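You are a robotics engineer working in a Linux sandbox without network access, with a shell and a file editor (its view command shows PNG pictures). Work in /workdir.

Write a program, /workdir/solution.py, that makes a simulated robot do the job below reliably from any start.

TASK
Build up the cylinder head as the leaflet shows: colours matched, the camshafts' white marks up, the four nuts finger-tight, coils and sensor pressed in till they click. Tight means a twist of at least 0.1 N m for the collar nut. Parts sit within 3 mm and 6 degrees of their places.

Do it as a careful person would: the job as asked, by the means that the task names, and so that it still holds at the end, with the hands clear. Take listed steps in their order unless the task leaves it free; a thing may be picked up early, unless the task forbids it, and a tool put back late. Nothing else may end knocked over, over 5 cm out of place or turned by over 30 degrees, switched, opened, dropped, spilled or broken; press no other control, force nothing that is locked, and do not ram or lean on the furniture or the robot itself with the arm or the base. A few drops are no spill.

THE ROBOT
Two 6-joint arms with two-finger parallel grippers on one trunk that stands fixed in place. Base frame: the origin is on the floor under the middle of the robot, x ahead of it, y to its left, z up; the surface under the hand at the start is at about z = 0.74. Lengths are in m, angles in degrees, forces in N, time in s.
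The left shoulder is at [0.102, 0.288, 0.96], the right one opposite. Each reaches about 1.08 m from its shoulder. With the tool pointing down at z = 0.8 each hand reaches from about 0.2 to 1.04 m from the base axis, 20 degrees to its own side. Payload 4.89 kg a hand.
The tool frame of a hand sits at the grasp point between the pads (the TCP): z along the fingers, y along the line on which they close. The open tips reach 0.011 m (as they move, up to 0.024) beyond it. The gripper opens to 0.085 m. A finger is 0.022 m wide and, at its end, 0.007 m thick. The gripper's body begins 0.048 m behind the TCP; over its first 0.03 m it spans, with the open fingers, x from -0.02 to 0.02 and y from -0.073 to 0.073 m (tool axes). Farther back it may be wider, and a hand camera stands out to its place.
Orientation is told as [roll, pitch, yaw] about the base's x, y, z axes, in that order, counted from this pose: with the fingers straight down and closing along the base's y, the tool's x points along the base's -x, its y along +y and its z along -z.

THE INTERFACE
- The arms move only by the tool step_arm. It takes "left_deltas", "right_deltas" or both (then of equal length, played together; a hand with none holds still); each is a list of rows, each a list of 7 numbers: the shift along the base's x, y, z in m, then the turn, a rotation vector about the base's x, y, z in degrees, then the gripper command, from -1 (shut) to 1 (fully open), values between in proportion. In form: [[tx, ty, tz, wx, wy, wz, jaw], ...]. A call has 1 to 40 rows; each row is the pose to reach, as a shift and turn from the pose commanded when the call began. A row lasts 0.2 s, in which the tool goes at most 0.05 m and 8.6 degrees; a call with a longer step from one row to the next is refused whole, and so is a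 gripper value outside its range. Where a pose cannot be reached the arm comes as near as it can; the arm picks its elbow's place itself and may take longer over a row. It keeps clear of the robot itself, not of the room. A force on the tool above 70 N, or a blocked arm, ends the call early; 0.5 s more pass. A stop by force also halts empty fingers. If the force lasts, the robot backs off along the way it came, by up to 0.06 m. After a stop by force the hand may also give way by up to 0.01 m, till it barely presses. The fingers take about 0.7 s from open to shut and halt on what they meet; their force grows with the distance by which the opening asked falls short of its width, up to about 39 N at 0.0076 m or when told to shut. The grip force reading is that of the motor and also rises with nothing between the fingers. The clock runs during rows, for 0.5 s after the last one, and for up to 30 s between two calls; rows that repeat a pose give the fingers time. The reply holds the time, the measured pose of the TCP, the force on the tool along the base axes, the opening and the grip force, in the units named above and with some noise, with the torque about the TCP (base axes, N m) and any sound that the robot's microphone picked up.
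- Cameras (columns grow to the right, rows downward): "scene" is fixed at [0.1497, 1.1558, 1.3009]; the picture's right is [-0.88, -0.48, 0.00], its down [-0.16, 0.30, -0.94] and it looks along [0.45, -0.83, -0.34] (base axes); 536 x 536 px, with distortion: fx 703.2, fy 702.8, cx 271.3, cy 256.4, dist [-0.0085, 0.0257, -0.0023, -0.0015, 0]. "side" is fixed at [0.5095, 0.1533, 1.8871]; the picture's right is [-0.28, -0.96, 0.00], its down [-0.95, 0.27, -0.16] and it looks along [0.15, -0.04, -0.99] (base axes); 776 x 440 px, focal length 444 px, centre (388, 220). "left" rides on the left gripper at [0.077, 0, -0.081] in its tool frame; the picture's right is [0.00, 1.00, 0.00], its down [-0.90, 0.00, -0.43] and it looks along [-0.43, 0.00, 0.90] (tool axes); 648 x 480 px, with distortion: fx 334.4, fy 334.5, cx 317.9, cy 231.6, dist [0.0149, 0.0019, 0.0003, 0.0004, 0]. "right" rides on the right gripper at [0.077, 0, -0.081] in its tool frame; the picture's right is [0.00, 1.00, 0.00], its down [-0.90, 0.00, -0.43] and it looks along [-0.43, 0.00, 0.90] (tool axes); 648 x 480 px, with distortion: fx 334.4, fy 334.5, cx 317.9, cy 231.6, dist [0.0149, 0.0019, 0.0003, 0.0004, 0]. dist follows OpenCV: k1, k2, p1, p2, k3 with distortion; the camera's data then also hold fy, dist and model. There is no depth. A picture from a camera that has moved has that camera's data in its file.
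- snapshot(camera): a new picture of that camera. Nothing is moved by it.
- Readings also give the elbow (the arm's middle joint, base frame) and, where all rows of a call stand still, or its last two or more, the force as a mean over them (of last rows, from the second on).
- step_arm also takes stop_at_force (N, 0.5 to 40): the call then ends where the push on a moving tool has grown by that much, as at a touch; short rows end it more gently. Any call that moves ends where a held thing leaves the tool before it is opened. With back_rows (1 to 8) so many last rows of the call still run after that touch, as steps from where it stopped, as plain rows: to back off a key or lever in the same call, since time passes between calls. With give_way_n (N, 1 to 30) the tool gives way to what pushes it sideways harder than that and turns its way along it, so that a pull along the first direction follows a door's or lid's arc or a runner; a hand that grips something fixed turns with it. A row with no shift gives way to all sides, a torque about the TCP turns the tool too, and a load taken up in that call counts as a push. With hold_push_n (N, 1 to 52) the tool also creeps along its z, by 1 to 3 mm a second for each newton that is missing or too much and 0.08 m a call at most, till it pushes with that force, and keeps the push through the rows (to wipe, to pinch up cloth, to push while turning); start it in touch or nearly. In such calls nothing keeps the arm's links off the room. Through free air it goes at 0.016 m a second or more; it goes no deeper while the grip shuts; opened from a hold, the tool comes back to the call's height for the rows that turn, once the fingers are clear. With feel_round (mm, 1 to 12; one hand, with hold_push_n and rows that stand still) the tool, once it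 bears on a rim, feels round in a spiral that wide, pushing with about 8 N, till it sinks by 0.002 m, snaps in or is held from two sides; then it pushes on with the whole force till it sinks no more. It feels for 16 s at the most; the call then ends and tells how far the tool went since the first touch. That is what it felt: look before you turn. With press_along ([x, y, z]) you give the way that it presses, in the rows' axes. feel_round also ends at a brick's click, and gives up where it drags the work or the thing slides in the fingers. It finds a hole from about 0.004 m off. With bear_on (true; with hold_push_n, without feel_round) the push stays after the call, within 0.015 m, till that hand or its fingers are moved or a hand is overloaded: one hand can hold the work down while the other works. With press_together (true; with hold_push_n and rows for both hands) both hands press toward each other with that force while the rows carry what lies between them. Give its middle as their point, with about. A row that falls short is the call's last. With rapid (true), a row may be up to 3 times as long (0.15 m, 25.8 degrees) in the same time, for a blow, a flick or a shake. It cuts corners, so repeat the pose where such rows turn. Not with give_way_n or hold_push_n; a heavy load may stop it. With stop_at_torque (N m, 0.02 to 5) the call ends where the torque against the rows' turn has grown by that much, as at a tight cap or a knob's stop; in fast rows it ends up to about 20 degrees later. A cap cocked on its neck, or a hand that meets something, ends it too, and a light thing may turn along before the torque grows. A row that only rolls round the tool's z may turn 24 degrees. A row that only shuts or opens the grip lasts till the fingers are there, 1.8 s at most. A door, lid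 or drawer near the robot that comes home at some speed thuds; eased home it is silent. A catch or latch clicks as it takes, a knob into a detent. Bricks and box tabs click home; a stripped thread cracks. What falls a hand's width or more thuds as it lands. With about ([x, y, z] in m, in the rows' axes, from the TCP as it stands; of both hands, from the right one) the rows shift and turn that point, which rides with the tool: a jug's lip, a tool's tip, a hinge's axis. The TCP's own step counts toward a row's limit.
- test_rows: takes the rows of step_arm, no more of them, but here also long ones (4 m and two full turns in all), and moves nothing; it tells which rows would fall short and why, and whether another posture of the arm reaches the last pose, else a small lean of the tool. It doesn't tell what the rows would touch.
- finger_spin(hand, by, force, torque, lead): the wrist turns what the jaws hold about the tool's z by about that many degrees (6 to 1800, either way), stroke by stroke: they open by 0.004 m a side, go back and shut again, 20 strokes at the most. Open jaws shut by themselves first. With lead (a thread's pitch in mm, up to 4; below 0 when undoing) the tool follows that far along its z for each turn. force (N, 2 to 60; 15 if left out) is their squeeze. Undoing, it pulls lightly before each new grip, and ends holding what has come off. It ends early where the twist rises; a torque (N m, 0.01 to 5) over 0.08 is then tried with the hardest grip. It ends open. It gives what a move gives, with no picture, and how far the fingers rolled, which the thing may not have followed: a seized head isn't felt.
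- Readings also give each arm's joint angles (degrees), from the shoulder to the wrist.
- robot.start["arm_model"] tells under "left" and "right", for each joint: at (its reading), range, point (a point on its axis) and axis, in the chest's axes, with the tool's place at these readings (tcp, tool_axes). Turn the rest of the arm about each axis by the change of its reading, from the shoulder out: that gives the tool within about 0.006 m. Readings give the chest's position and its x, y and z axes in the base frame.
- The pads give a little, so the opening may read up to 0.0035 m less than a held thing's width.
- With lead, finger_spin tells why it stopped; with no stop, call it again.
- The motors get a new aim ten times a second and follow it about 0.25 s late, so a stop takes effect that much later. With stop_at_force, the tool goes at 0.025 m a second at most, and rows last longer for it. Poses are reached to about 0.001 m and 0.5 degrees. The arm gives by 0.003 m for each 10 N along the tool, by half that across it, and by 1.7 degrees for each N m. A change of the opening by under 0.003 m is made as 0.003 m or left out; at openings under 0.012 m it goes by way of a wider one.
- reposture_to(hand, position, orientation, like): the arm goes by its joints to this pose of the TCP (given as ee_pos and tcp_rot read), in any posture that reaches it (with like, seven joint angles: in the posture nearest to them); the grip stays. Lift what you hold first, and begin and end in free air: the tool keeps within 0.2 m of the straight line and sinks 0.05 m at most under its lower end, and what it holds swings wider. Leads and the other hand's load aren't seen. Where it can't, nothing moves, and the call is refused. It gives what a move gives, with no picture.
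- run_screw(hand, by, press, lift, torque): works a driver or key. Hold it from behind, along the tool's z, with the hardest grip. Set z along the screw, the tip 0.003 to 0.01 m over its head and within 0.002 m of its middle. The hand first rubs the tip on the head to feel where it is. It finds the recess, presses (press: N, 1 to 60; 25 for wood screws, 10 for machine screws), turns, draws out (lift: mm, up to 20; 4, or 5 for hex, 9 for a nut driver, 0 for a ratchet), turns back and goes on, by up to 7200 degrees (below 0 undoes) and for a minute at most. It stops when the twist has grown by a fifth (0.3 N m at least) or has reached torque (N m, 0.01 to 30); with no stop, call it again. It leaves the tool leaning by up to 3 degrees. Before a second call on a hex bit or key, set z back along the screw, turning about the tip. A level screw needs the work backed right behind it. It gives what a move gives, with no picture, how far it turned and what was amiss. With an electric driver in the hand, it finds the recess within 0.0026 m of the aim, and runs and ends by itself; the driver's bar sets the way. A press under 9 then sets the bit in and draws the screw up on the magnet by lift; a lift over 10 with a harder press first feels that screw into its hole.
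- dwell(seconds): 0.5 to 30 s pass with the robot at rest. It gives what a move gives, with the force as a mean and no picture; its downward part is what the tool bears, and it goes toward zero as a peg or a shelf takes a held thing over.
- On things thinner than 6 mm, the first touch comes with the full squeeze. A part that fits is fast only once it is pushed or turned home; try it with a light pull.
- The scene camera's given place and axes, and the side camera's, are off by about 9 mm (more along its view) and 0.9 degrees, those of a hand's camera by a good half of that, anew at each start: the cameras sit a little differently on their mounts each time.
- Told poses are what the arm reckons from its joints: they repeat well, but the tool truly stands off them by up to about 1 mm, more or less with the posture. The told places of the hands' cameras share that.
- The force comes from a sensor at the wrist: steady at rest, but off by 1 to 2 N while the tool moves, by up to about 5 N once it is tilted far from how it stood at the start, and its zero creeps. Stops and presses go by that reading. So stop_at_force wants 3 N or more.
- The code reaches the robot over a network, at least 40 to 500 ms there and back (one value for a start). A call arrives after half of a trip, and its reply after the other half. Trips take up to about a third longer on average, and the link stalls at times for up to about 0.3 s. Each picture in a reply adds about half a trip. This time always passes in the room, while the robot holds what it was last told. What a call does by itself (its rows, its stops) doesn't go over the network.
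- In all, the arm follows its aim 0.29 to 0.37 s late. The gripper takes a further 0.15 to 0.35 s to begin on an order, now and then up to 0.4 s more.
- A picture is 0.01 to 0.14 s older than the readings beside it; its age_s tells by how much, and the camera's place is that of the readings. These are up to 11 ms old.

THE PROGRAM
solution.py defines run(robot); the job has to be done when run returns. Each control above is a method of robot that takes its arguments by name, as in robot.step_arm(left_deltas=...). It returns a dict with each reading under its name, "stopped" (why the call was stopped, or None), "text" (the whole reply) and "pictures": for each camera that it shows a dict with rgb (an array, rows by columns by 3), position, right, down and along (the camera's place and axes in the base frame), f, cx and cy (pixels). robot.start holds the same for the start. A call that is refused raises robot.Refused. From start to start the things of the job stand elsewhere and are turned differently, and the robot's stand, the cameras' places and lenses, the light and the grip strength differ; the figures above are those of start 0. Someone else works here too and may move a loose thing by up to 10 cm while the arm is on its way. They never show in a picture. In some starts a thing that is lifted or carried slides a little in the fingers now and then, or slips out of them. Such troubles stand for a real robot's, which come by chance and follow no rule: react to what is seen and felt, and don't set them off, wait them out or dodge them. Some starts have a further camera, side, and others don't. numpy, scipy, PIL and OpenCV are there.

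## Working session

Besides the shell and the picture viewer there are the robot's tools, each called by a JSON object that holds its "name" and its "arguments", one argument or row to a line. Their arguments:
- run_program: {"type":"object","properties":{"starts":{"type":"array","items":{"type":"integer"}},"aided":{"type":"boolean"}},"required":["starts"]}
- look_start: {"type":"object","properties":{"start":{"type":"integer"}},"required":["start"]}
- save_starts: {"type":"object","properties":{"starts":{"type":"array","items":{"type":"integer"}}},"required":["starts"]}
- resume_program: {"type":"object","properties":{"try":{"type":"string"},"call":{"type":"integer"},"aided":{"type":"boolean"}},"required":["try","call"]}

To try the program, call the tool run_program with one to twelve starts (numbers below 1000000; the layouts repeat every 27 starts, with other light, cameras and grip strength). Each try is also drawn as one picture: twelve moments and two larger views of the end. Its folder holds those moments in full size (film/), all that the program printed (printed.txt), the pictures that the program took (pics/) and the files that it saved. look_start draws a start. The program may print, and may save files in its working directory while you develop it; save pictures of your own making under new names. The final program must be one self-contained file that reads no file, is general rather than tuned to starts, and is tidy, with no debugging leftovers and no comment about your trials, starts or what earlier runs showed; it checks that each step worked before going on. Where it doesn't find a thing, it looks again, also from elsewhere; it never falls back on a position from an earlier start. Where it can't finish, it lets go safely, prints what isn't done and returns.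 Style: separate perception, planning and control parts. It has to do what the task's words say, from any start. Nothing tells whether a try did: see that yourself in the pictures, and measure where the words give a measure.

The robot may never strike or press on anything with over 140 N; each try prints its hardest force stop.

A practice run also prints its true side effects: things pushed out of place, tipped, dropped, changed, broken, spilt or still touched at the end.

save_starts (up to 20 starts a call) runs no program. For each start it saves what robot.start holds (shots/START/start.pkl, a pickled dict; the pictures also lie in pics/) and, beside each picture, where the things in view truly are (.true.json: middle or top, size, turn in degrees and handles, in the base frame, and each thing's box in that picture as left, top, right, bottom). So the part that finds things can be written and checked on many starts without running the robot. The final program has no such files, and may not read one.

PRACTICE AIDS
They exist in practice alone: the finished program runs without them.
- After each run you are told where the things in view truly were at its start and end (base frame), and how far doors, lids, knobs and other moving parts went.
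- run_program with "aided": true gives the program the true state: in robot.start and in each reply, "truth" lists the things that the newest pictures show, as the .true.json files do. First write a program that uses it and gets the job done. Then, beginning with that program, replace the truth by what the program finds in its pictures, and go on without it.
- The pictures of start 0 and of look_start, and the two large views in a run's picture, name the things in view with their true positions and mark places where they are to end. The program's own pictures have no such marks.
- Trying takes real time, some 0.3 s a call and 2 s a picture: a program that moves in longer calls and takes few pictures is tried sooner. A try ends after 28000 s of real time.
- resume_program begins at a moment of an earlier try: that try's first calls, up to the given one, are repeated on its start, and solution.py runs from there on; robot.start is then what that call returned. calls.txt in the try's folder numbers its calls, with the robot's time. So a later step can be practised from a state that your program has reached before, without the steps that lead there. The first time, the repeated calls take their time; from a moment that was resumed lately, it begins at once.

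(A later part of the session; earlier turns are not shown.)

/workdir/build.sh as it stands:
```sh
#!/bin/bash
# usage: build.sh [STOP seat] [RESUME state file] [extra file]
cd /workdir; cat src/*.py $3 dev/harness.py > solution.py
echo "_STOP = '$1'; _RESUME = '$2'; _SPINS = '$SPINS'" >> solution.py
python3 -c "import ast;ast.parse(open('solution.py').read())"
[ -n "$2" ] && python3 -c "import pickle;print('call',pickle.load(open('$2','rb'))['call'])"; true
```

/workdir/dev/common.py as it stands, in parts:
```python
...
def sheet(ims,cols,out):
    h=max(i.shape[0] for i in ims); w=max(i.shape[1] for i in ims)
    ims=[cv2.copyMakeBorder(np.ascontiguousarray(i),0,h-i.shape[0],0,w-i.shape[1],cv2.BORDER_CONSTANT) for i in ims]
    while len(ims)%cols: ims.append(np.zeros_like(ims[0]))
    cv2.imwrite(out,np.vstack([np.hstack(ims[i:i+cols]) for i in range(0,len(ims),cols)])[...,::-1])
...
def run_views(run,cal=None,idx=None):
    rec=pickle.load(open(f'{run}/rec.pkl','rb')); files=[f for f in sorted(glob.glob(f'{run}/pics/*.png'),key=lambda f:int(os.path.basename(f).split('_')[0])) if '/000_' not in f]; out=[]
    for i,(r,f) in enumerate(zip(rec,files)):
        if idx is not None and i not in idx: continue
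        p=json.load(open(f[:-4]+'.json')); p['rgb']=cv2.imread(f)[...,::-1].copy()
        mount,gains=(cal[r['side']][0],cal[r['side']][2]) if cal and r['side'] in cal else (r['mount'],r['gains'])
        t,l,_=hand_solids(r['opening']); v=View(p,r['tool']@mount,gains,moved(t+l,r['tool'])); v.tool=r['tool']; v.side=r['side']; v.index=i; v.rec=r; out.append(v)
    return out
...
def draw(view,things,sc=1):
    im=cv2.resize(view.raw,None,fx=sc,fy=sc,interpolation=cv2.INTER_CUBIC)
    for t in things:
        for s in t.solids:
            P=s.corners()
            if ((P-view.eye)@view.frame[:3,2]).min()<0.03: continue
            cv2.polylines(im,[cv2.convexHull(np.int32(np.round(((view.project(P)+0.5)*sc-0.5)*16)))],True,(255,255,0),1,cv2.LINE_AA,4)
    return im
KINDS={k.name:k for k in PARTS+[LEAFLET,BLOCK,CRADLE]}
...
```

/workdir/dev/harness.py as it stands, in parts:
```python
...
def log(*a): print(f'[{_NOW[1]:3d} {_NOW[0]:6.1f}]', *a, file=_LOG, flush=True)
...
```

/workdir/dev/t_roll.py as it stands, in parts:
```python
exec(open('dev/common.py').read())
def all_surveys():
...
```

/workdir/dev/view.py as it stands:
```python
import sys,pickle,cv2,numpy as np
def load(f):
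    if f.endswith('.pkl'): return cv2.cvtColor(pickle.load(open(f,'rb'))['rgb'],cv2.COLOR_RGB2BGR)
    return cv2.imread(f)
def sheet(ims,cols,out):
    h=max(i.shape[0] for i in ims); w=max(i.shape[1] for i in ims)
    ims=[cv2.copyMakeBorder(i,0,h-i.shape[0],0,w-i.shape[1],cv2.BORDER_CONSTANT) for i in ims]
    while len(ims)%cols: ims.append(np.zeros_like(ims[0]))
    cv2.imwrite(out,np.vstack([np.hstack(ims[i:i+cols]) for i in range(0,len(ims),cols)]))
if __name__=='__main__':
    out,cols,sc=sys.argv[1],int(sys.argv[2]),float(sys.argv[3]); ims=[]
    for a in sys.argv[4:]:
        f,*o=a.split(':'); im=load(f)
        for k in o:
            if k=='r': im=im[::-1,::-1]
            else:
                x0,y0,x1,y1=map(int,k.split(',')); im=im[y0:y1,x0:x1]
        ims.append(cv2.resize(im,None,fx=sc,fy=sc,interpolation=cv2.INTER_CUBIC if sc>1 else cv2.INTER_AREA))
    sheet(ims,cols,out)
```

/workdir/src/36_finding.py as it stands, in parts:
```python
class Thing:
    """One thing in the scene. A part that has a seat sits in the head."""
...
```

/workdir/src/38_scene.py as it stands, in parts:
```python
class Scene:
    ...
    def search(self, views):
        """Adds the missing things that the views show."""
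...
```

View /workdir/pics/a.png

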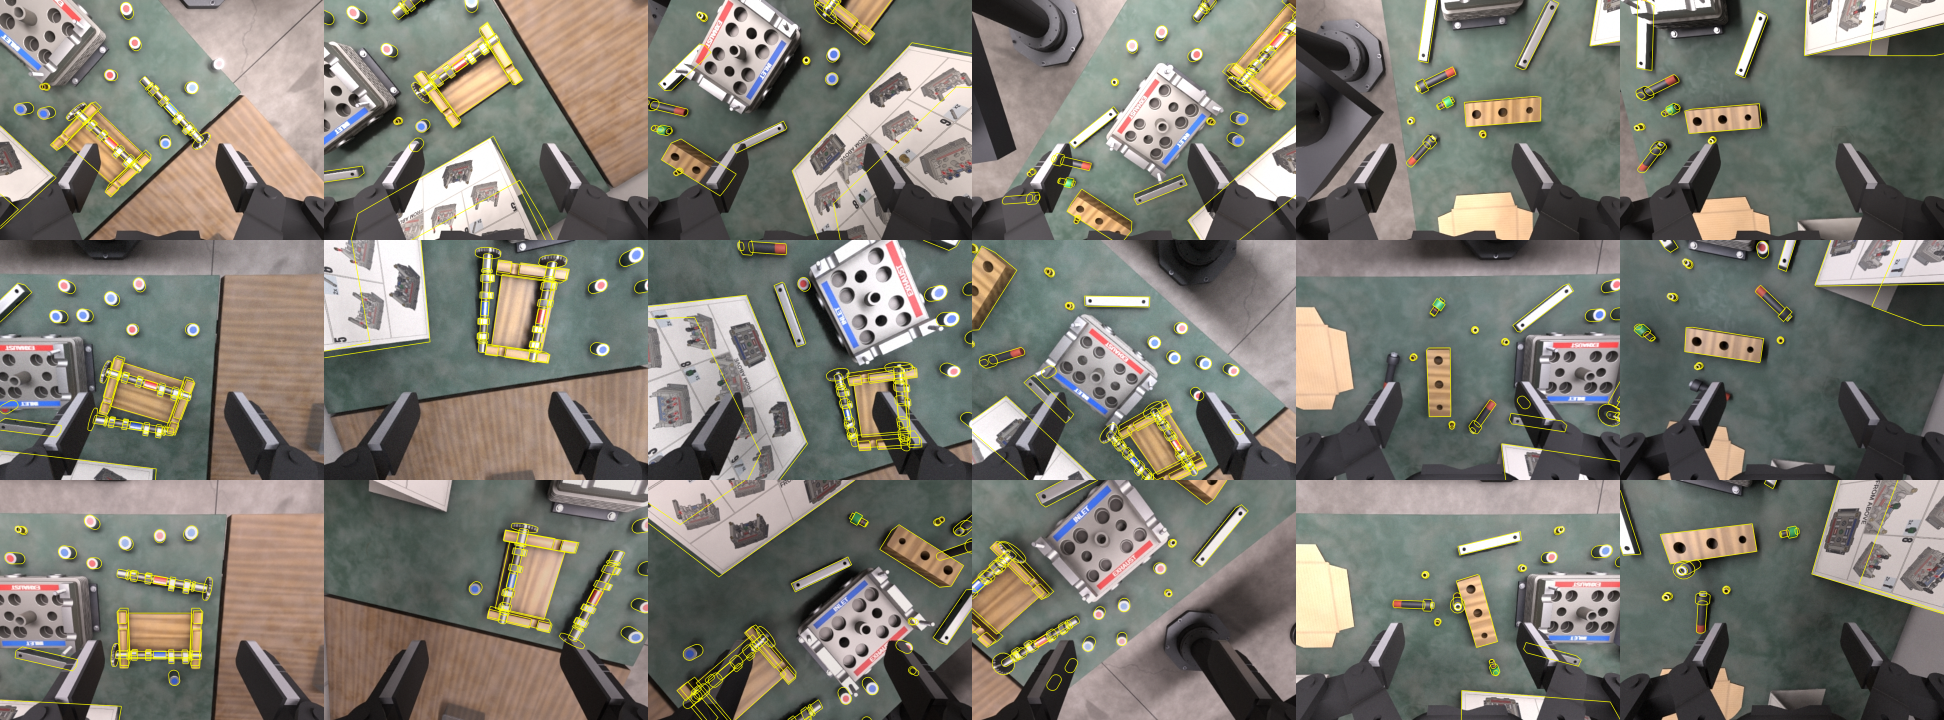

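```bash
cd /workdir && cat > dev/sum.py <<'E'
import sys,glob,re
for run in sorted(sum((glob.glob(f'runs/{a}*') for a in sys.argv[1:]),[]),key=lambda r:(r[5:8],int(r.split('start')[1]))):
    L=open(run+'/log.txt').read().split('\n'); print('=====',run[5:],'layout',int(run.split('start')[1])%27)
    seat=''
    for l in L:
        m=re.search(r'STATE before (.*) call',l)
        if m: seat=m.group(1)
        if '     . ' in l and not re.search(r'left the|slip|thud|heard|REFUSED|fell|crack',l): continue
        if '     . ' in l:
            if 'snap' in l: continue
            print(' ',seat,l[:13],l.split(' | ',0)[0][l.find(' w '):][:170]); continue
        if re.search(r'TROUBLE|GRIP|FELT|Error|Trouble|real time|found|spun|final False|ODD',l): print(' ',seat,l[:150])
E
SPINS=1 ./build.sh "" ""
```

```text
(no output)
```

{"name": "run_program", "arguments": {
  "starts": [28,29,30,31,32,33]
}}

```text
start 28: the program ran to its end; ended at 1119 s after 472 calls; force stops 0; side effects: none; picture: runs/014_start28/film.png
truly, at the start (base frame, m): red-dot tappet middle [0.542, 0.276, 0.752], turned -25.0 degrees; red-dot tappet middle [0.61, 0.11, 0.752], turned -70.0 degrees; red-dot tappet middle [0.584, 0.052, 0.752], turned -17.0 degrees; red-dot tappet middle [0.536, -0.08, 0.752], turned -82.0 degrees; red-band camshaft middle [0.857, 0.05, 0.759], turned -83.0 degrees; blue-dot tappet middle [0.649, 0.198, 0.752], turned 85.0 degrees; blue-dot tappet middle [0.547, 0.175, 0.752], turned 150.0 degrees; blue-dot tappet middle [0.585, -0.014, 0.752], turned -172.0 degrees; blue-dot tappet middle [0.521, 0.022, 0.752], turned -6.0 degrees; blue-band camshaft middle [0.789, 0.338, 0.764], turned 3.0 degrees; bearing bridge middle [0.795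, -0.195, 0.75], turned 125.0 degrees; bearing bridge middle [0.59, -0.277, 0.75], turned -5.0 degrees; collar nut middle [0.665, -0.137, 0.747], turned 38.0 degrees; collar nut middle [0.642, -0.372, 0.747], turned 47.0 degrees; collar nut middle [0.881, -0.095, 0.747], turned 162.0 degrees; collar nut middle [0.686, -0.178, 0.747], turned -119.0 degrees
truly, at the end (base frame, m): red-dot tappet middle [0.679, -0.003, 0.803], turned -77.0 degrees; red-dot tappet middle [0.679, -0.037, 0.803], turned -155.0 degrees; red-dot tappet middle [0.679, 0.087, 0.803], turned -81.0 degrees; red-dot tappet middle [0.679, 0.053, 0.803], turned -108.0 degrees; red-band camshaft middle [0.679, 0.017, 0.829], turned -90.0 degrees; blue-dot tappet middle [0.751, -0.037, 0.803], turned -1.0 degrees; blue-dot tappet middle [0.751, -0.003, 0.803], turned 97.0 degrees; blue-dot tappet middle [0.751, 0.087, 0.803], turned 122.0 degrees; blue-dot tappet middle [0.751, 0.053, 0.803], turned -48.0 degrees; blue-band camshaft middle [0.751, 0.017, 0.829], turned -90.0 degrees; bearing bridge middle [0.715, 0.114, 0.839], turned 90.0 degrees; bearing bridge middle [0.716, -0.065, 0.839], turned 90.0 degrees; collar nut middle [0.775, 0.115, 0.856], turned 67.0 degrees; collar nut middle [0.655, -0.065, 0.863], turned -30.0 degrees; collar nut middle [0.775, -0.065, 0.863], turned 15.0 degrees; collar nut middle [0.655, 0.115, 0.863], turned 45.0 degrees

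start 29: the program ran to its end; ended at 491 s after 227 calls; force stops 0; side effects: none; picture: runs/014_start29/film.png
truly, at the start (base frame, m): red-dot tappet middle [0.591, 0.15, 0.752], turned -64.0 degrees; red-dot tappet middle [0.605, 0.372, 0.752], turned 95.0 degrees; red-dot tappet middle [0.58, 0.063, 0.752], turned -126.0 degrees; red-dot tappet middle [0.598, 0.286, 0.752], turned 43.0 degrees; red-band camshaft middle [0.809, 0.263, 0.771], turned -89.0 degrees; blue-dot tappet middle [0.688, 0.268, 0.752], turned -22.0 degrees; blue-dot tappet middle [1.057, 0.239, 0.752], turned 59.0 degrees; blue-dot tappet middle [0.651, 0.041, 0.752], turned 5.0 degrees; blue-dot tappet middle [0.701, 0.129, 0.752], turned 38.0 degrees; blue-band camshaft middle [0.881, 0.264, 0.771], turned -89.0 degrees; bearing bridge middle [0.929, -0.185, 0.75], turned 165.0 degrees; bearing bridge middle [0.613, -0.091, 0.75], turned 128.0 degrees; collar nut middle [0.775, -0.239, 0.747], turned -31.0 degrees; collar nut middle [0.842, -0.237, 0.747], turned -179.0 degrees; collar nut middle [0.742, -0.429, 0.747], turned -39.0 degrees; collar nut middle [0.686, -0.479, 0.747], turned 129.0 degrees
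truly, at the end (base frame, m): red-dot tappet middle [0.729, -0.087, 0.803], turned -140.0 degrees; red-dot tappet middle [0.729, -0.053, 0.803], turned 38.0 degrees; red-dot tappet middle [0.729, 0.037, 0.803], turned 171.0 degrees; red-dot tappet middle [0.729, 0.003, 0.803], turned -8.0 degrees; red-band camshaft middle [0.809, 0.262, 0.771], turned -89.0 degrees; blue-dot tappet middle [0.801, 0.003, 0.803], turned -99.0 degrees; blue-dot tappet middle [0.801, -0.053, 0.803], turned -2.0 degrees; blue-dot tappet middle [0.801, 0.037, 0.803], turned -77.0 degrees; blue-dot tappet middle [0.801, -0.087, 0.803], turned 3.0 degrees; blue-band camshaft middle [0.944, 0.142, 0.776], turned -31.0 degrees; bearing bridge middle [0.929, -0.185, 0.75], turned 165.0 degrees; bearing bridge middle [0.613, -0.091, 0.75], turned 128.0 degrees; collar nut middle [0.775, -0.239, 0.747], turned -31.0 degrees; collar nut middle [0.842, -0.237, 0.747], turned -179.0 degrees; collar nut middle [0.742, -0.429, 0.747], turned -39.0 degrees; collar nut middle [0.686, -0.479, 0.747], turned 129.0 degrees
<run_path>.Trouble: the blue camshaft could not be fitted

start 30: the program ran to its end; ended at 1086 s after 443 calls; force stops 0; side effects: none; picture: runs/014_start30/film.png
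truly, at the start (base frame, m): red-dot tappet middle [0.639, 0.031, 0.752], turned -12.0 degrees; red-dot tappet middle [0.639, -0.167, 0.752], turned 157.0 degrees; red-dot tappet middle [0.65, 0.213, 0.752], turned 119.0 degrees; red-dot tappet middle [0.643, 0.091, 0.752], turned 91.0 degrees; red-band camshaft middle [0.79, 0.134, 0.771], turned -102.0 degrees; blue-dot tappet middle [0.683, 0.16, 0.752], turned -89.0 degrees; blue-dot tappet middle [0.962, 0.182, 0.752], turned -160.0 degrees; blue-dot tappet middle [0.594, 0.082, 0.752], turned -22.0 degrees; blue-dot tappet middle [0.58, -0.081, 0.752], turned 50.0 degrees; blue-band camshaft middle [0.86, 0.119, 0.771], turned -102.0 degrees; bearing bridge middle [0.938, -0.137, 0.75], turned 176.0 degrees; bearing bridge middle [0.85, -0.289, 0.75], turned 90.0 degrees; collar nut middle [0.65, -0.114, 0.747], turned 100.0 degrees; collar nut middle [0.65, -0.498, 0.747], turned -64.0 degrees; collar nut middle [0.589, -0.483, 0.747], turned -38.0 degrees; collar nut middle [0.671, -0.3, 0.747], turned 122.0 degrees
truly, at the end (base frame, m): red-dot tappet middle [0.729, -0.097, 0.803], turned 50.0 degrees; red-dot tappet middle [0.729, -0.063, 0.803], turned -117.0 degrees; red-dot tappet middle [0.729, -0.153, 0.803], turned 141.0 degrees; red-dot tappet middle [0.729, -0.187, 0.803], turned 138.0 degrees; red-band camshaft middle [0.729, -0.133, 0.829], turned -90.0 degrees; blue-dot tappet middle [0.801, -0.097, 0.803], turned -58.0 degrees; blue-dot tappet middle [0.801, -0.153, 0.803], turned 141.0 degrees; blue-dot tappet middle [0.801, -0.187, 0.803], turned 28.0 degrees; blue-dot tappet middle [0.801, -0.063, 0.803], turned 118.0 degrees; blue-band camshaft middle [0.801, -0.133, 0.829],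 turned -90.0 degrees; bearing bridge middle [0.765, -0.035, 0.839], turned 90.0 degrees; bearing bridge middle [0.765, -0.214, 0.839], turned 90.0 degrees; collar nut middle [0.825, -0.035, 0.856], turned 96.0 degrees; collar nut middle [0.705, -0.035, 0.863], turned -165.0 degrees; collar nut middle [0.705, -0.215, 0.863], turned 165.0 degrees; collar nut middle [0.825, -0.215, 0.863], turned -14.0 degrees

start 31: the program ran to its end; ended at 152 s after 62 calls; force stops 0; side effects: none; picture: runs/014_start31/film.png
truly, at the start (base frame, m): red-dot tappet middle [0.76, 0.087, 0.752], turned -107.0 degrees; red-dot tappet middle [0.662, 0.041, 0.752], turned -46.0 degrees; red-dot tappet middle [0.796, -0.237, 0.752], turned 75.0 degrees; red-dot tappet middle [0.922, -0.017, 0.752], turned 170.0 degrees; red-band camshaft middle [0.851, 0.18, 0.771], turned -96.0 degrees; blue-dot tappet middle [0.75, 0.183, 0.752], turned -132.0 degrees; blue-dot tappet middle [1.032, 0.171, 0.752], turned 66.0 degrees; blue-dot tappet middle [0.658, 0.22, 0.752], turned 25.0 degrees; blue-dot tappet middle [0.651, 0.147, 0.752], turned -104.0 degrees; blue-band camshaft middle [0.923, 0.172, 0.771], turned -96.0 degrees; bearing bridge middle [0.902, -0.235, 0.75], turned 172.0 degrees; bearing bridge middle [1.018, -0.219, 0.75], turned 151.0 degrees; collar nut middle [0.634, -0.174, 0.747], turned -14.0 degrees; collar nut middle [0.627, -0.063, 0.747], turned -93.0 degrees; collar nut middle [0.777, -0.46, 0.747], turned 29.0 degrees; collar nut middle [0.719, -0.492, 0.747], turned -115.0 degrees
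truly, at the end (base frame, m): red-dot tappet middle [0.76, 0.087, 0.752], turned -107.0 degrees; red-dot tappet middle [0.662, 0.041, 0.752], turned -46.0 degrees; red-dot tappet middle [0.796, -0.237, 0.752], turned 75.0 degrees; red-dot tappet middle [0.922, -0.017, 0.752], turned 170.0 degrees; red-band camshaft middle [0.851, 0.18, 0.771], turned -96.0 degrees; blue-dot tappet middle [0.851, -0.013, 0.803], turned 150.0 degrees; blue-dot tappet middle [1.032, 0.171, 0.752], turned 66.0 degrees; blue-dot tappet middle [0.658, 0.22, 0.752], turned 25.0 degrees; blue-dot tappet middle [0.651, 0.147, 0.752], turned -104.0 degrees; blue-band camshaft middle [0.923, 0.172, 0.771], turned -96.0 degrees; bearing bridge middle [0.902, -0.235, 0.75], turned 172.0 degrees; bearing bridge middle [1.018, -0.219, 0.75], turned 151.0 degrees; collar nut middle [0.634, -0.174, 0.747], turned -14.0 degrees; collar nut middle [0.627, -0.063, 0.747], turned -93.0 degrees; collar nut middle [0.777, -0.46, 0.747], turned 29.0 degrees; collar nut middle [0.719, -0.492, 0.747], turned -115.0 degrees
<run_path>.Trouble: the blue tappet 2 could not be fitted

start 32: the program ran to its end; ended at 558 s after 210 calls; force stops 0; side effects: none; picture: runs/014_start32/film.png
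truly, at the start (base frame, m): red-dot tappet middle [0.531, 0.283, 0.752], turned -36.0 degrees; red-dot tappet middle [0.545, 0.071, 0.752], turned 105.0 degrees; red-dot tappet middle [0.535, 0.134, 0.752], turned 128.0 degrees; red-dot tappet middle [0.894, 0.047, 0.752], turned 60.0 degrees; red-band camshaft middle [0.747, 0.232, 0.771], turned -95.0 degrees; blue-dot tappet middle [0.964, 0.143, 0.752], turned 55.0 degrees; blue-dot tappet middle [0.515, 0.01, 0.752], turned -111.0 degrees; blue-dot tappet middle [0.588, 0.27, 0.752], turned 179.0 degrees; blue-dot tappet middle [0.618, 0.139, 0.752], turned 61.0 degrees; blue-band camshaft middle [0.818, 0.225, 0.771], turned -95.0 degrees; bearing bridge middle [0.665, -0.43, 0.75], turned 88.0 degrees; bearing bridge middle [0.575, -0.085, 0.75], turned 136.0 degrees; collar nut middle [0.567, -0.173, 0.747], turned -107.0 degrees; collar nut middle [0.615, -0.309, 0.747], turned 158.0 degrees; collar nut middle [0.768, -0.215, 0.747], turned 72.0 degrees; collar nut middle [0.97, -0.368, 0.747], turned 33.0 degrees
truly, at the end (base frame, m): red-dot tappet middle [0.679, 0.003, 0.803], turned -19.0 degrees; red-dot tappet middle [0.679, 0.037, 0.803], turned 167.0 degrees; red-dot tappet middle [0.679, -0.087, 0.803], turned 178.0 degrees; red-dot tappet middle [0.72, 0.02, 0.816], turned -157.0 degrees; red-band camshaft middle [0.747, 0.232, 0.771], turned -95.0 degrees; blue-dot tappet middle [0.751, 0.003, 0.803], turned 4.0 degrees; blue-dot tappet middle [0.751, -0.087, 0.803], turned -57.0 degrees; blue-dot tappet middle [0.751, -0.053, 0.803], turned -142.0 degrees; blue-dot tappet middle [0.751, 0.037, 0.803], turned 100.0 degrees; blue-band camshaft middle [0.818, 0.225, 0.771], turned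 -95.0 degrees; bearing bridge middle [0.665, -0.43, 0.75], turned 88.0 degrees; bearing bridge middle [0.575, -0.085, 0.75], turned 136.0 degrees; collar nut middle [0.567, -0.173, 0.747], turned -107.0 degrees; collar nut middle [0.615, -0.309, 0.747], turned 158.0 degrees; collar nut middle [0.768, -0.215, 0.747], turned 72.0 degrees; collar nut middle [0.97, -0.368, 0.747], turned 33.0 degrees
<run_path>.Trouble: the red tappet 4 could not be fitted

start 33: the program ran to its end; ended at 1036 s after 394 calls; force stops 0; side effects: none; picture: runs/014_start33/film.png
truly, at the start (base frame, m): red-dot tappet middle [0.584, 0.158, 0.752], turned 138.0 degrees; red-dot tappet middle [0.575, 0.084, 0.752], turned -138.0 degrees; red-dot tappet middle [0.503, 0.187, 0.752], turned -126.0 degrees; red-dot tappet middle [0.868, -0.01, 0.752], turned 93.0 degrees; red-band camshaft middle [0.82, 0.238, 0.771], turned -91.0 degrees; blue-dot tappet middle [0.682, 0.159, 0.752], turned 23.0 degrees; blue-dot tappet middle [0.579, -0.011, 0.752], turned -150.0 degrees; blue-dot tappet middle [0.657, 0.29, 0.752], turned 37.0 degrees; blue-dot tappet middle [0.577, 0.271, 0.752], turned 21.0 degrees; blue-band camshaft middle [0.892, 0.236, 0.771], turned -91.0 degrees; bearing bridge middle [0.635, -0.2, 0.75], turned -103.0 degrees; bearing bridge middle [0.883, -0.152, 0.75], turned -23.0 degrees; collar nut middle [0.581, -0.442, 0.747], turned -88.0 degrees; collar nut middle [0.723, -0.255, 0.747], turned 172.0 degrees; collar nut middle [0.573, -0.13, 0.747], turned -88.0 degrees; collar nut middle [0.608, -0.09, 0.747], turned -35.0 degrees
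truly, at the end (base frame, m): red-dot tappet middle [0.679, 0.003, 0.803], turned 157.0 degrees; red-dot tappet middle [0.679, -0.087, 0.803], turned -86.0 degrees; red-dot tappet middle [0.679, -0.053, 0.803], turned -114.0 degrees; red-dot tappet middle [0.679, 0.037, 0.803], turned 163.0 degrees; red-band camshaft middle [0.679, -0.033, 0.829], turned -90.0 degrees; blue-dot tappet middle [0.751, -0.087, 0.803], turned 83.0 degrees; blue-dot tappet middle [0.751, 0.037, 0.803], turned -86.0 degrees; blue-dot tappet middle [0.751, 0.003, 0.803], turned -27.0 degrees; blue-dot tappet middle [0.751, -0.053, 0.803], turned 36.0 degrees; blue-band camshaft middle [0.751, -0.033, 0.829], turned -90.0 degrees; bearing bridge middle [0.716, 0.065, 0.839], turned -90.0 degrees; bearing bridge middle [0.716, -0.115, 0.839], turned -90.0 degrees; collar nut middle [0.655, -0.115, 0.863], turned 135.0 degrees; collar nut middle [0.655, 0.065, 0.863], turned 30.0 degrees; collar nut middle [0.775, -0.115, 0.863], turned 134.0 degrees; collar nut middle [0.775, 0.065, 0.856], turned -173.0 degrees
```

```bash
cd /workdir && python3 dev/sum.py 014
```

```text
===== 014_start28 layout 1
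   [ 45  107.8] found all head [715.32  24.81 806.46] [array([-0.42,  0.11, -0.13]), array([ 0.42, -0.11,  0.13])]
  blue camshaft [177  337.8] == blue camshaft left cost 0.8 final False lean 4
  red camshaft [212  414.0] == red camshaft left cost 2.0 final False lean 7
  nut 1 [292  724.4] spun 2153.0 the twist at the wrist rose to the torque asked for [-1.05  0.13  2.78]
  nut 4 [334  817.7] == nut 4 right cost 0.9 final False lean 12
  sensor [366  882.9] == sensor left cost 1.3 final False lean 1
  coil 1 [402  962.2] == coil 1 left cost 1.8 final False lean 3
  coil 2 [436 1040.0] == coil 2 right cost 2.6 final False lean 21
  coil 2 [472 1118.6] real time 1146 cpu 84
===== 014_start29 layout 2
   [ 59  157.3] found all head [764.72 -24.8  805.46] [array([-0.2 ,  0.31, -0.44]), array([ 0.2 , -0.31,  0.44])]
  blue tappet 2 [ 88  223.4] FELT ROUND [0.63 1.44 1.7 ] [-0.1 -0.1 -0.4]
  blue tappet 3 [ 97  236.8] TROUBLE a blue tappet was not where it had been
  blue tappet 4 [113  267.7] == blue tappet 4 left cost 2.5 final False lean 24
  blue camshaft [207  440.0]   w 0.0 29.8 stopped in row 12 (left hand): the held thing left the tool; the commanded pose is now the measured one
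  blue camshaft [207  440.0] TROUBLE the left arm did not get to its pose (stopped in row 12 (left hand): the held thing left the tool; the commanded pose is now the 
  blue camshaft [208  441.0] GRIP 0.0 0.0184
  blue camshaft [227  490.7] TROUBLE a blue camshaft was not where it had been
  blue camshaft [227  490.7] TROUBLE no blue camshaft can be taken
  blue camshaft [227  490.7] TROUBLE no blue camshaft can be taken
  blue camshaft [227  490.7] TROUBLE no blue camshaft can be taken
  blue camshaft [227  490.7] TROUBLE no blue camshaft can be taken
  blue camshaft [227  490.7] TROUBLE no blue camshaft can be taken
  blue camshaft [227  490.7] TROUBLE no blue camshaft can be taken
  blue camshaft     raise Trouble(f"the {seat.name} could not be fitted")
  blue camshaft <run_path>.Trouble: the blue camshaft could not be fitted
  blue camshaft [227  490.7] real time 496 cpu 77
===== 014_start30 layout 3
   [ 44  107.8] found all head [ 765.03 -124.97  806.22] [array([-0.11, -0.18, -0.22]), array([0.11, 0.18, 0.22])]
  red tappet 2 [134  293.2]   w 0.0 27.0 heard: thud | stopped in row 6 (right hand): the held thing left the tool; the commanded pose is now the measured one
  red tappet 2 [134  293.2] TROUBLE the right arm did not get to its pose (stopped in row 6 (right hand): the held thing left the tool; the commanded pose is now the
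  red tappet 2 [135  294.3] GRIP 0.0 0.025
  red tappet 2 [139  300.0] TROUBLE a red tappet was not where it had been
  blue camshaft [186  394.2] == blue camshaft left cost 0.6 final False lean 0
  nut 1 [282  729.3] spun 2150.0 the twist at the wrist rose to the torque asked for [ 0.21 -0.87 -0.15]
  nut 4 [322  812.7]   w 0.0 35.0 stopped in row 4 (right hand): the held thing left the tool; the commanded pose is now the measured one
  nut 4 [322  812.7] GRIP 0.0 0.014400000000000001
  nut 4 [326  818.1] TROUBLE a nut was not where it had been
  coil 1 [362  904.1] == coil 1 right cost 2.0 final False lean 15
  coil 2 [394  973.4] == coil 2 right cost 1.8 final False lean 15
  coil 2 [399  984.1]   w 0.0 34.3 stopped in row 4 (right hand): the held thing left the tool; the commanded pose is now the measured one
  coil 2 [399  984.1] GRIP 0.0 0.03
  coil 2 [403  989.8] TROUBLE a coil was not where it had been
  coil 2 [405  996.9] == coil 2 right cost 5.9 final False lean 30
  coil 2 [407 1004.2] TROUBLE a coil has moved
  coil 2 [409 1011.5] == coil 2 right cost 5.9 final False lean 30
  coil 2 [443 1085.5] real time 1078 cpu 69
===== 014_start31 layout 4
   [ 48  114.4] found all head [814.89 -75.42 805.91] [array([-0.05,  0.1 ,  0.1 ]), array([ 0.05, -0.1 , -0.1 ])]
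  blue tappet 2 [ 62  151.4] TROUBLE no free way
  blue tappet 2 [ 62  151.4] TROUBLE no free way
  blue tappet 2 [ 62  151.4] TROUBLE no free way
  blue tappet 2 [ 62  151.4] TROUBLE no free way
  blue tappet 2 [ 62  151.4] TROUBLE no free way
  blue tappet 2 [ 62  151.4] TROUBLE no free way
  blue tappet 2 [ 62  151.4] TROUBLE no free way
  blue tappet 2 [ 62  151.4] TROUBLE no free way
  blue tappet 2     raise Trouble(f"the {seat.name} could not be fitted")
  blue tappet 2 <run_path>.Trouble: the blue tappet 2 could not be fitted
  blue tappet 2 [ 62  151.4] real time 146 cpu 13
===== 014_start32 layout 5
   [ 44  119.6] found all head [715.16 -24.98 805.73] [array([ 0.44, -0.04, -0.23]), array([-0.44,  0.04,  0.23])]
  blue tappet 3 [ 80  221.1] TROUBLE a blue tappet was not where it had been
  red tappet 1 [119  314.5] TROUBLE a red tappet was not where it had been
  red tappet 1 [127  334.8]   w 0.0 26.0 stopped in row 17 (left hand): the held thing left the tool; the commanded pose is now the measured one
  red tappet 1 [127  334.8] TROUBLE the left arm did not get to its pose (stopped in row 17 (left hand): the held thing left the tool; the commanded pose is now the 
  red tappet 1 [128  336.1] GRIP 0.0 0.025
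  red tappet 1 [162  450.9] TROUBLE a red tappet can't be found
  red tappet 4 [210  556.9] TROUBLE no red tappet can be taken
  red tappet 4 [210  556.9] TROUBLE no red tappet can be taken
  red tappet 4 [210  556.9] TROUBLE no red tappet can be taken
  red tappet 4 [210  556.9] TROUBLE no red tappet can be taken
  red tappet 4 [210  556.9] TROUBLE no red tappet can be taken
  red tappet 4 [210  556.9] TROUBLE no red tappet can be taken
  red tappet 4 [210  556.9] TROUBLE no red tappet can be taken
  red tappet 4 [210  556.9] TROUBLE no red tappet can be taken
  red tappet 4     raise Trouble(f"the {seat.name} could not be fitted")
  red tappet 4 <run_path>.Trouble: the red tappet 4 could not be fitted
  red tappet 4 [210  556.9] real time 462 cpu 31
===== 014_start33 layout 6
   [ 64  183.7] found all head [714.8  -24.76 805.55] [array([-0.25,  0.05, -0.27]), array([ 0.25, -0.05,  0.27])]
  nut 1 [271  768.6] spun 2311.0 the twist at the wrist rose to the torque asked for [1.52 0.8  0.3 ]
  coil 2 [394 1035.5] real time 1025 cpu 40
```

```bash
cd /workdir && cat > dev/pics.py <<'E'
# usage: pics.py RUN cols scale idx... : pictures of a run by look index, with known things drawn (suffix d), cropped (idx@x0,y0,x1,y1)
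exec(open('dev/common.py').read())
run,cols,sc=glob.glob('runs/'+sys.argv[1])[0],int(sys.argv[2]),float(sys.argv[3]); ims=[]
for a in sys.argv[4:]:
    a,*c=a.split('@'); v=run_views(run,idx=[int(a.rstrip('d'))])[0]
    im=draw(v,[Thing(KINDS[k],T) for k,T,s in v.rec['things']] if a.endswith('d') else [],max(sc,1))
    if c: x0,y0,x1,y1=(int(int(q)*max(sc,1)) for q in c[0].split(',')); im=im[y0:y1,x0:x1]
    im=np.ascontiguousarray(cv2.resize(im,None,fx=min(sc,1),fy=min(sc,1),interpolation=cv2.INTER_AREA)); cv2.putText(im,a,(3,14),0,0.5,(255,255,0)); ims.append(im)
sheet(ims,cols,'pics/a.png')
E
grep -n -A45 'STATE before blue camshaft' runs/014_start29/log.txt | grep -v TROUBLE | cut -c1-190 | sed -n 1,32p; grep -n -B8 -A14 'GRIP' runs/014_start32/log.txt | cut -c1-190
```

```text
271:[197  418.5] #### STATE before blue camshaft call 197 real 388
272-[198  423.0]     .  l 11  [855.7 239.7 911.2] [  8.3  11.7 -99.2] F [ 0.4 -0.7  0.2] T [0.08 0.03 0.05] w 85.3 0.0 
273-[199  423.0]     . look left 63
274-[200  425.9]     .  l 9  [880.5 331.8 899.4] [ -5.  -27.6 -78.4] F [ 0.8 -1.8 -0.7] T [ 0.19  0.13 -0.14] w 85.3 0.1 
275-[201  425.9]     . look left 64
276-[201  425.9] inspected blue camshaft [880.63 271.67 770.63] moved [ 1.    0.97 -2.07] [ 1.   -0.01  0.  ]
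277-[201  425.9] == blue camshaft left cost 3.0 final True lean 11
278-[202  429.5]     .  l 6  [883.5 273.2 843.9] [ -9.4  -5.  -88. ] F [ 0.1 -0.3 -0.9] T [0.01 0.05 0.  ] w 34.4 0.2 
279-[203  429.5]     . look left 65
280-[203  429.5] last look [-0.06  0.41  0.6 ]
281-[204  433.0]     .  l 10 {'stop_at_force': 5} [883.8 273.5 790.9] [ -9.4  -4.3 -88. ] F [-0.1 -0.5 -0.3] T [ 0.07  0.   -0.02] w 34.4 0.1 
282-[205  434.6]     .  l 1  [883.8 273.5 791. ] [ -9.4  -4.3 -88.3] F [-0.4 -0.4  0.3] T [ 0.06  0.01 -0.16] w 18.9 36.5 
283-[206  436.6]     .  l 4  [883.4 273.5 825.4] [ -9.3  -4.7 -88. ] F [ 0.1  0.  -5.8] T [ 0.03  0.04 -0.01] w 18.9 36.6 
284-[207  440.0]     .  l 17  [803.4   7.2 935.8] [ -9.8  -5.  -89. ] F [-0.3 -0.2 -0.6] T [ 0.01  0.   -0.01] w 0.0 29.8 stopped in row 12 (left hand): the held thing left the tool; the com
286-[208  441.0]     .  l 1  [803.5   7.6 935.8] [ -9.8  -5.1 -88.9] F [ 0.1 -0.2 -0.5] T [ 0.01  0.05 -0.01] w 0.0 29.9 
287-[208  441.0] GRIP 0.0 0.0184
288-[209  442.4]     .  l 1  [803.5   7.6 935.9] [ -9.8  -5.1 -88.9] F [ 0.1  0.1 -0.3] T [-0.03  0.04  0.  ] w 23.9 0.1 
289-[210  444.2]     .  l 5  [802.9   7.4 980.9] [ -9.8  -5.1 -88.9] F [ 0.3 -0.1 -0.5] T [ 0.01  0.06 -0.01] w 23.9 0.0 
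290-[211  447.5]     .  l 12  [ 766.7   13.  1123.1] [   9.3   10.6 -139.1] F [ 0.3 -1.3  0.4] T [0.18 0.05 0.02] w 85.3 0.0 
291-[212  447.5]     . look left 66
292-[213  454.4]     .  l 29  [ 363.9  633.7 1176.2] [-0.8 -0.9 30.2] F [ 0.4 -0.6 -0.4] T [0.1  0.06 0.  ] w 85.3 0.1 
293-[214  455.9]     .  l 3  [ 329.7  688.6 1180.4] [ 0.  -0.1 45. ] F [-0.1 -0.1 -0.5] T [ 0.03 -0.03  0.  ] w 85.3 0.1 
294-[215  460.9]     .  r 21  [ 742.3  -71.8 1208.7] [13.6  0.1  0. ] F [-0.6  0.   1. ] T [-0.04 -0.09 -0.01] w 85.3 0.0 
295-[216  460.9]     . look right 67
296-[217  464.5]     .  r 12  [ 658.7 -425.8 1075.9] [  1.3  14.  -39.7] F [-0.6 -0.3  0.3] T [ 0.04 -0.08 -0.02] w 85.3 0.1 
297-[218  464.5]     . look right 68
298-[219  468.2]     .  r 13  [ 971.  -427.1 1056.2] [ 17.   22.6 -96.5] F [-0.8  0.  -0.1] T [ 0.02 -0.14 -0.05] w 85.3 0.1 
299-[220  468.2]     . look right 69
300-[221  473.4]     .  r 19  [ 328.4 -688.2 1179.1] [  0.3  -0.1 -45.1] F [-0.4 -0.2  0.1] T [ 0.03 -0.04 -0.01] w 85.3 0.1 
301-[222  478.8]     .  l 22  [ 984.8  309.6 1061.1] [ -7.6  26.8 118.1] F [ 0.4 -1.8 -0.3] T [ 0.23  0.06 -0.02] w 85.3 0.0 
302-[223  478.8]     . look left 70
303-[224  482.9]     .  l 13  [ 576.7  355.3 1077.4] [  1.2  13.9 140.2] F [ 1.1 -1.6 -0.9] T [ 0.21  0.13 -0.04] w 85.3 0.1 
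165-[123  323.3]     . look left 42
166-[123  323.3] last look [ 0.17  0.06 -0.07]
167-[124  326.7]     .  l 7 {'stop_at_force': 5} [894.1  47.6 779.4] [  0.   -0.4 -24.5] F [-0.2  0.8  0.6] T [-0.12 -0.03 -0.01] w 40.8 0.1 
168-[125  328.7]     .  l 1  [894.1  47.6 779.6] [  0.   -0.4 -24.5] F [0.  0.8 0.8] T [-0.14 -0.01  0.  ] w 24.8 39.1 
169-[126  330.6]     .  l 4  [893.9  47.6 814.4] [  0.   -0.3 -24.5] F [ 0.1  0.2 -0.7] T [-0.01  0.02 -0.01] w 24.8 39.1 
170-[127  334.8]     .  l 20  [679.6  37.4 918.9] [  0.1   0.1 -90.1] F [0.3 0.9 0.3] T [-0.12  0.04  0.01] w 0.0 26.0 stopped in row 17 (left hand): the held thing left the tool; the comman
171-[127  334.8] TROUBLE the left arm did not get to its pose (stopped in row 17 (left hand): the held thing left the tool; the commanded pose is now the measured one)
172-[128  336.1]     .  l 1  [679.7  37.2 919. ] [  0.1   0.1 -90. ] F [0.6 0.8 0.6] T [-0.1   0.1  -0.01] w 0.0 26.2 
173:[128  336.1] GRIP 0.0 0.025
174-[129  338.0]     .  l 1  [679.7  37.1 919. ] [  0.1   0.1 -90. ] F [0.4 1.  0.5] T [-0.14  0.07  0.01] w 30.8 0.0 
175-[130  340.1]     .  l 5  [679.3  37.4 964.1] [  0.1   0.1 -90. ] F [-0.4  0.8 -0.4] T [-0.12 -0.05 -0.01] w 30.8 0.1 
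176-[131  342.4]     .  l 6  [ 651.5   23.9 1085.3] [  8.3  11.5 -99.2] F [ 0.7  0.3 -0.9] T [-0.02  0.06 -0.01] w 85.2 0.0 
177-[132  342.4]     . look left 43
178-[133  348.2]     .  l 19  [ 680.   -33.9 1177.6] [-12.8   6.  159.5] F [ 0.6  0.3 -1.1] T [-0.02  0.04 -0.02] w 85.2 0.1 
179-[134  348.2]     . look left 44
180-[135  356.6]     .  l 29  [ 435.4  468.5 1178.6] [  4.2  -1.3 -29.7] F [ 0.4  0.2 -0.3] T [-0.01  0.05 -0.01] w 85.2 0.1 
181-[136  360.3]     .  l 13  [ 328.7  688.7 1180. ] [ 0.2 -0.2 44.9] F [0.5 0.6 0.1] T [-0.08  0.07  0.  ] w 85.2 0.0 
182-[137  367.2]     .  r 29  [ 899.2 -319.4 1072.4] [ -3.3  13.6 119.5] F [ 0.6 -1.   0.4] T [0.14 0.1  0.03] w 33.6 0.0 
183-[138  368.6]     .  r 1  [ 899.1 -319.6 1072.3] [ -3.4  13.6 119.4] F [ 0.8 -0.6  0.1] T [0.09 0.11 0.02] w 33.6 0.1 
184-[139  368.6]     . look right 45
185-[140  377.3]     .  r 29  [ 328.1 -688.6 1180.3] [  0.1  -0.2 -44.8] F [ 1.2 -0.8 -0.1] T [0.13 0.16 0.  ] w 33.6 0.2 
186-[141  383.9]     .  l 27  [ 926.1  172.3 1046.1] [ 16.7  22.5 -96.6] F [ 1.3  0.2 -1.3] T [0.03 0.09 0.04] w 85.2 0.1 
187-[142  383.9]     . look left 46
```

```bash
cd /workdir && python3 dev/pics.py 014_start29 2 1 66 70 && cp pics/a.png pics/b.png && python3 dev/pics.py 014_start32 2 1 43 44 && python3 dev/view.py pics/a.png 1 1 pics/b.png pics/a.png
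```

```text
(no output)
```

View /workdir/pics/a.png

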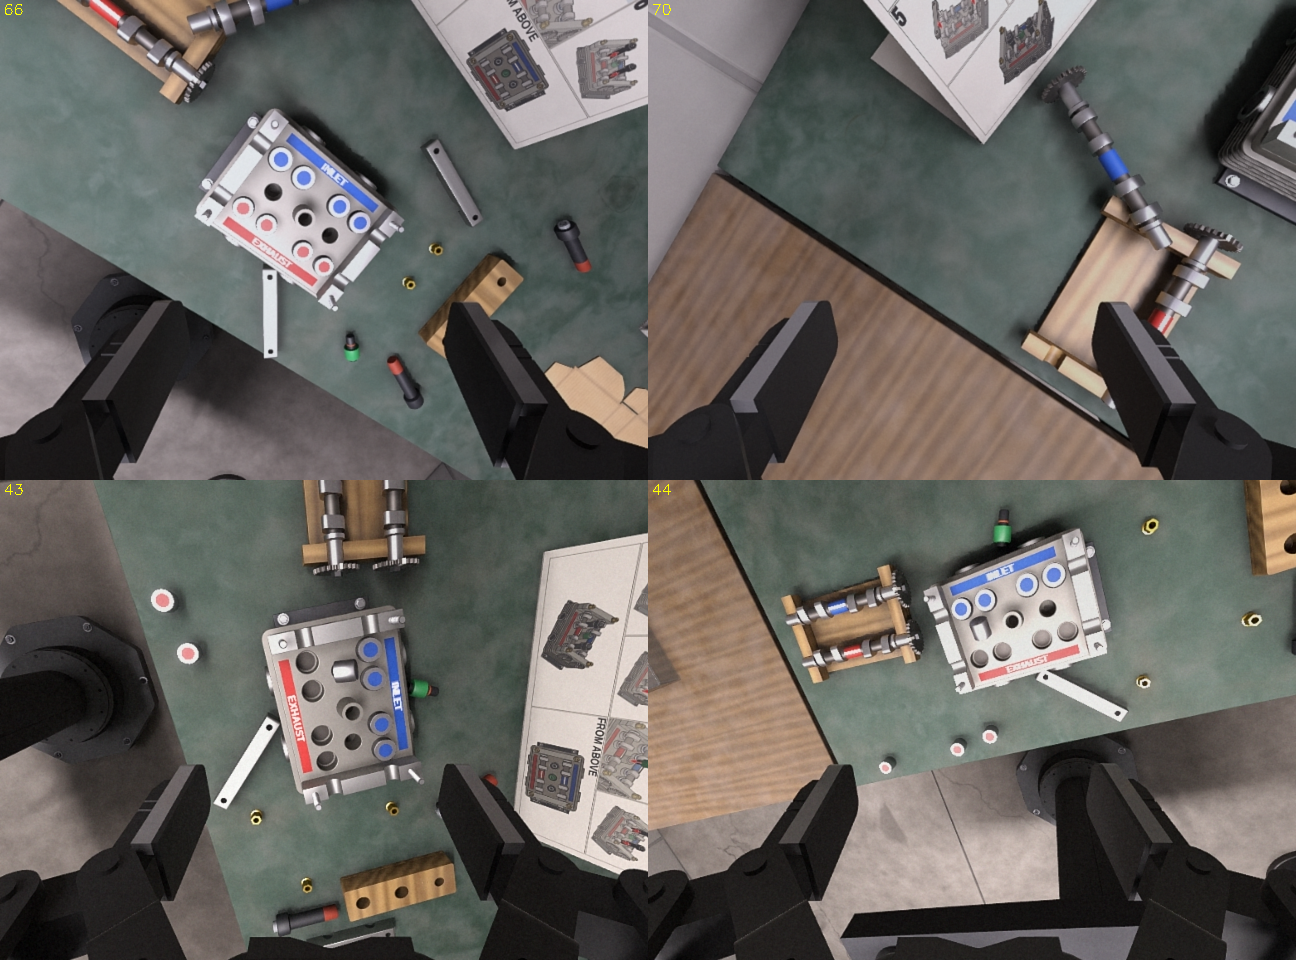

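```bash
cd /workdir && python3 - <<'E'
import glob,re,numpy as np
for run in sorted(glob.glob('runs/014*')):
    seat=''
    for l in open(run+'/log.txt'):
        m=re.search(r'STATE before (.*) call',l)
        if m: seat=m.group(1)
        m=re.search(r'in hand \[(.*?)\] q (\S+) (\d+)',l)
        if m:
            x=np.array(m.group(1).split(),float)
            if np.abs(x[:3]).max()>1.2 or np.abs(x[3:]).max()>2.5 or float(m.group(2))<0.42: print(run[-2:],seat,l[:12],x,m.group(2),m.group(3))
        m=re.search(r'(seated|lowered) \[(.*?)\](.*)',l)
        if m:
            x=np.array(m.group(2).split(),float)
            if np.abs(x[:3]).max()>1.6 and 'nut' not in seat: print(run[-2:],seat,l.strip()[:100])
        if ' roll ' in l or 'pressed' in l: print(run[-2:],seat,l.strip()[13:100])
E
tail -n 32 runs/014_start31/log.txt | head -14 | cut -c1-170
```

```text
28 blue camshaft roll 1.5174903031171818
28 red camshaft roll -0.05254885000990617
28 sensor pressed 28 True [-0.24 -0.3  -0.41]
28 coil 1 pressed 38 True [ 0.46 -0.6  -0.41]
28 coil 2 [462 1099.4] lowered [-0.51 -0.15  1.72] [ 1.3 -1.3  0.1]
28 coil 2 pressed 38 True [ 0.85 -0.4  -0.11]
29 blue tappet 2 [ 87  208.3] lowered [0.03 0.44 2.3 ] [0.  0.1 0.6]
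30 blue camshaft roll 1.3991798580653227
30 red camshaft roll 0.25996746391700726
30 nut 2 [294  748.9] [ 0.29  0.08 -0.18 -0.04 -2.71  0.01] 0.65 39
30 sensor pressed 28 True [-0.14  0.09 -0.15]
30 coil 1 pressed 28 True [ 0.47  0.09 -0.35]
30 coil 2 pressed 28 True [ 0.14 -0.21 -0.25]
32 blue tappet 3 [ 97  256.3] seated [-0.83  1.71  2.22] 1.3 0.72 54
33 blue camshaft roll -0.6109680719048141
33 red camshaft roll 0.6289731996468582
33 sensor pressed 28 True [-0.05  0.71  0.16]
33 coil 1 [362  965.9] lowered [ 0.19 -0.03  1.73] [ 0.7  0.2 -0.4]
33 coil 1 pressed 38 True [0.6  0.21 0.16]
33 coil 2 [385 1012.9] lowered [ 0.06 -0.35  2.82] [-1.7  1.  -3.8]
33 coil 2 pressed 28 True [-0.   -0.19  0.06]
[ 57  142.7] in hand [ 0.23  0.    0.06  0.09 -0.64  0.  ] q 0.76 46 doubt [0.48 0.1  0.56 0.37 0.91 0.4 ]
[ 57  142.7] head seen off by [-0.03 -0.08  0.02]
[ 58  144.1]     .  l 2  [850.8 -13.6 849.3] [  0.4   0.6 -90.2] F [0.3 0.3 0.4] T [-0.04  0.03  0.02] w 27.5 39.7 
[ 59  147.1]     .  l 11 {'stop_at_force': 8.0} [851.  -14.  831.4] [  0.4   0.5 -90.2] F [-1.3  1.   7.5] T [-0.05  0.12  0.  ] w 27.5 40.0 
[ 59  147.1] lowered [ 0.19 -0.15  0.1 ] [-1.3  1.   7.5]
[ 60  149.4]     .  l 1  [851.  -14.1 831.4] [  0.4   0.6 -90.2] F [0.4 0.3 0.6] T [-0.04  0.05  0.02] w 34.4 0.0 
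[ 61  151.4]     .  l 5  [851.1 -14.4 872.8] [  0.1   0.7 -90.2] F [ 0.8 -0.5  0.6] T [0.07 0.12 0.01] w 34.4 0.0 
[ 62  151.4]     . look left 23
[ 62  151.4] seated [ 0.2  -0.69 -0.04] 0.8 0.85 54
[ 62  151.4] #### STATE before blue tappet 2 call 62 real 145
[ 62  151.4] TROUBLE no free way
[ 62  151.4] TROUBLE no free way
[ 62  151.4] TROUBLE no free way
[ 62  151.4] TROUBLE no free way
```

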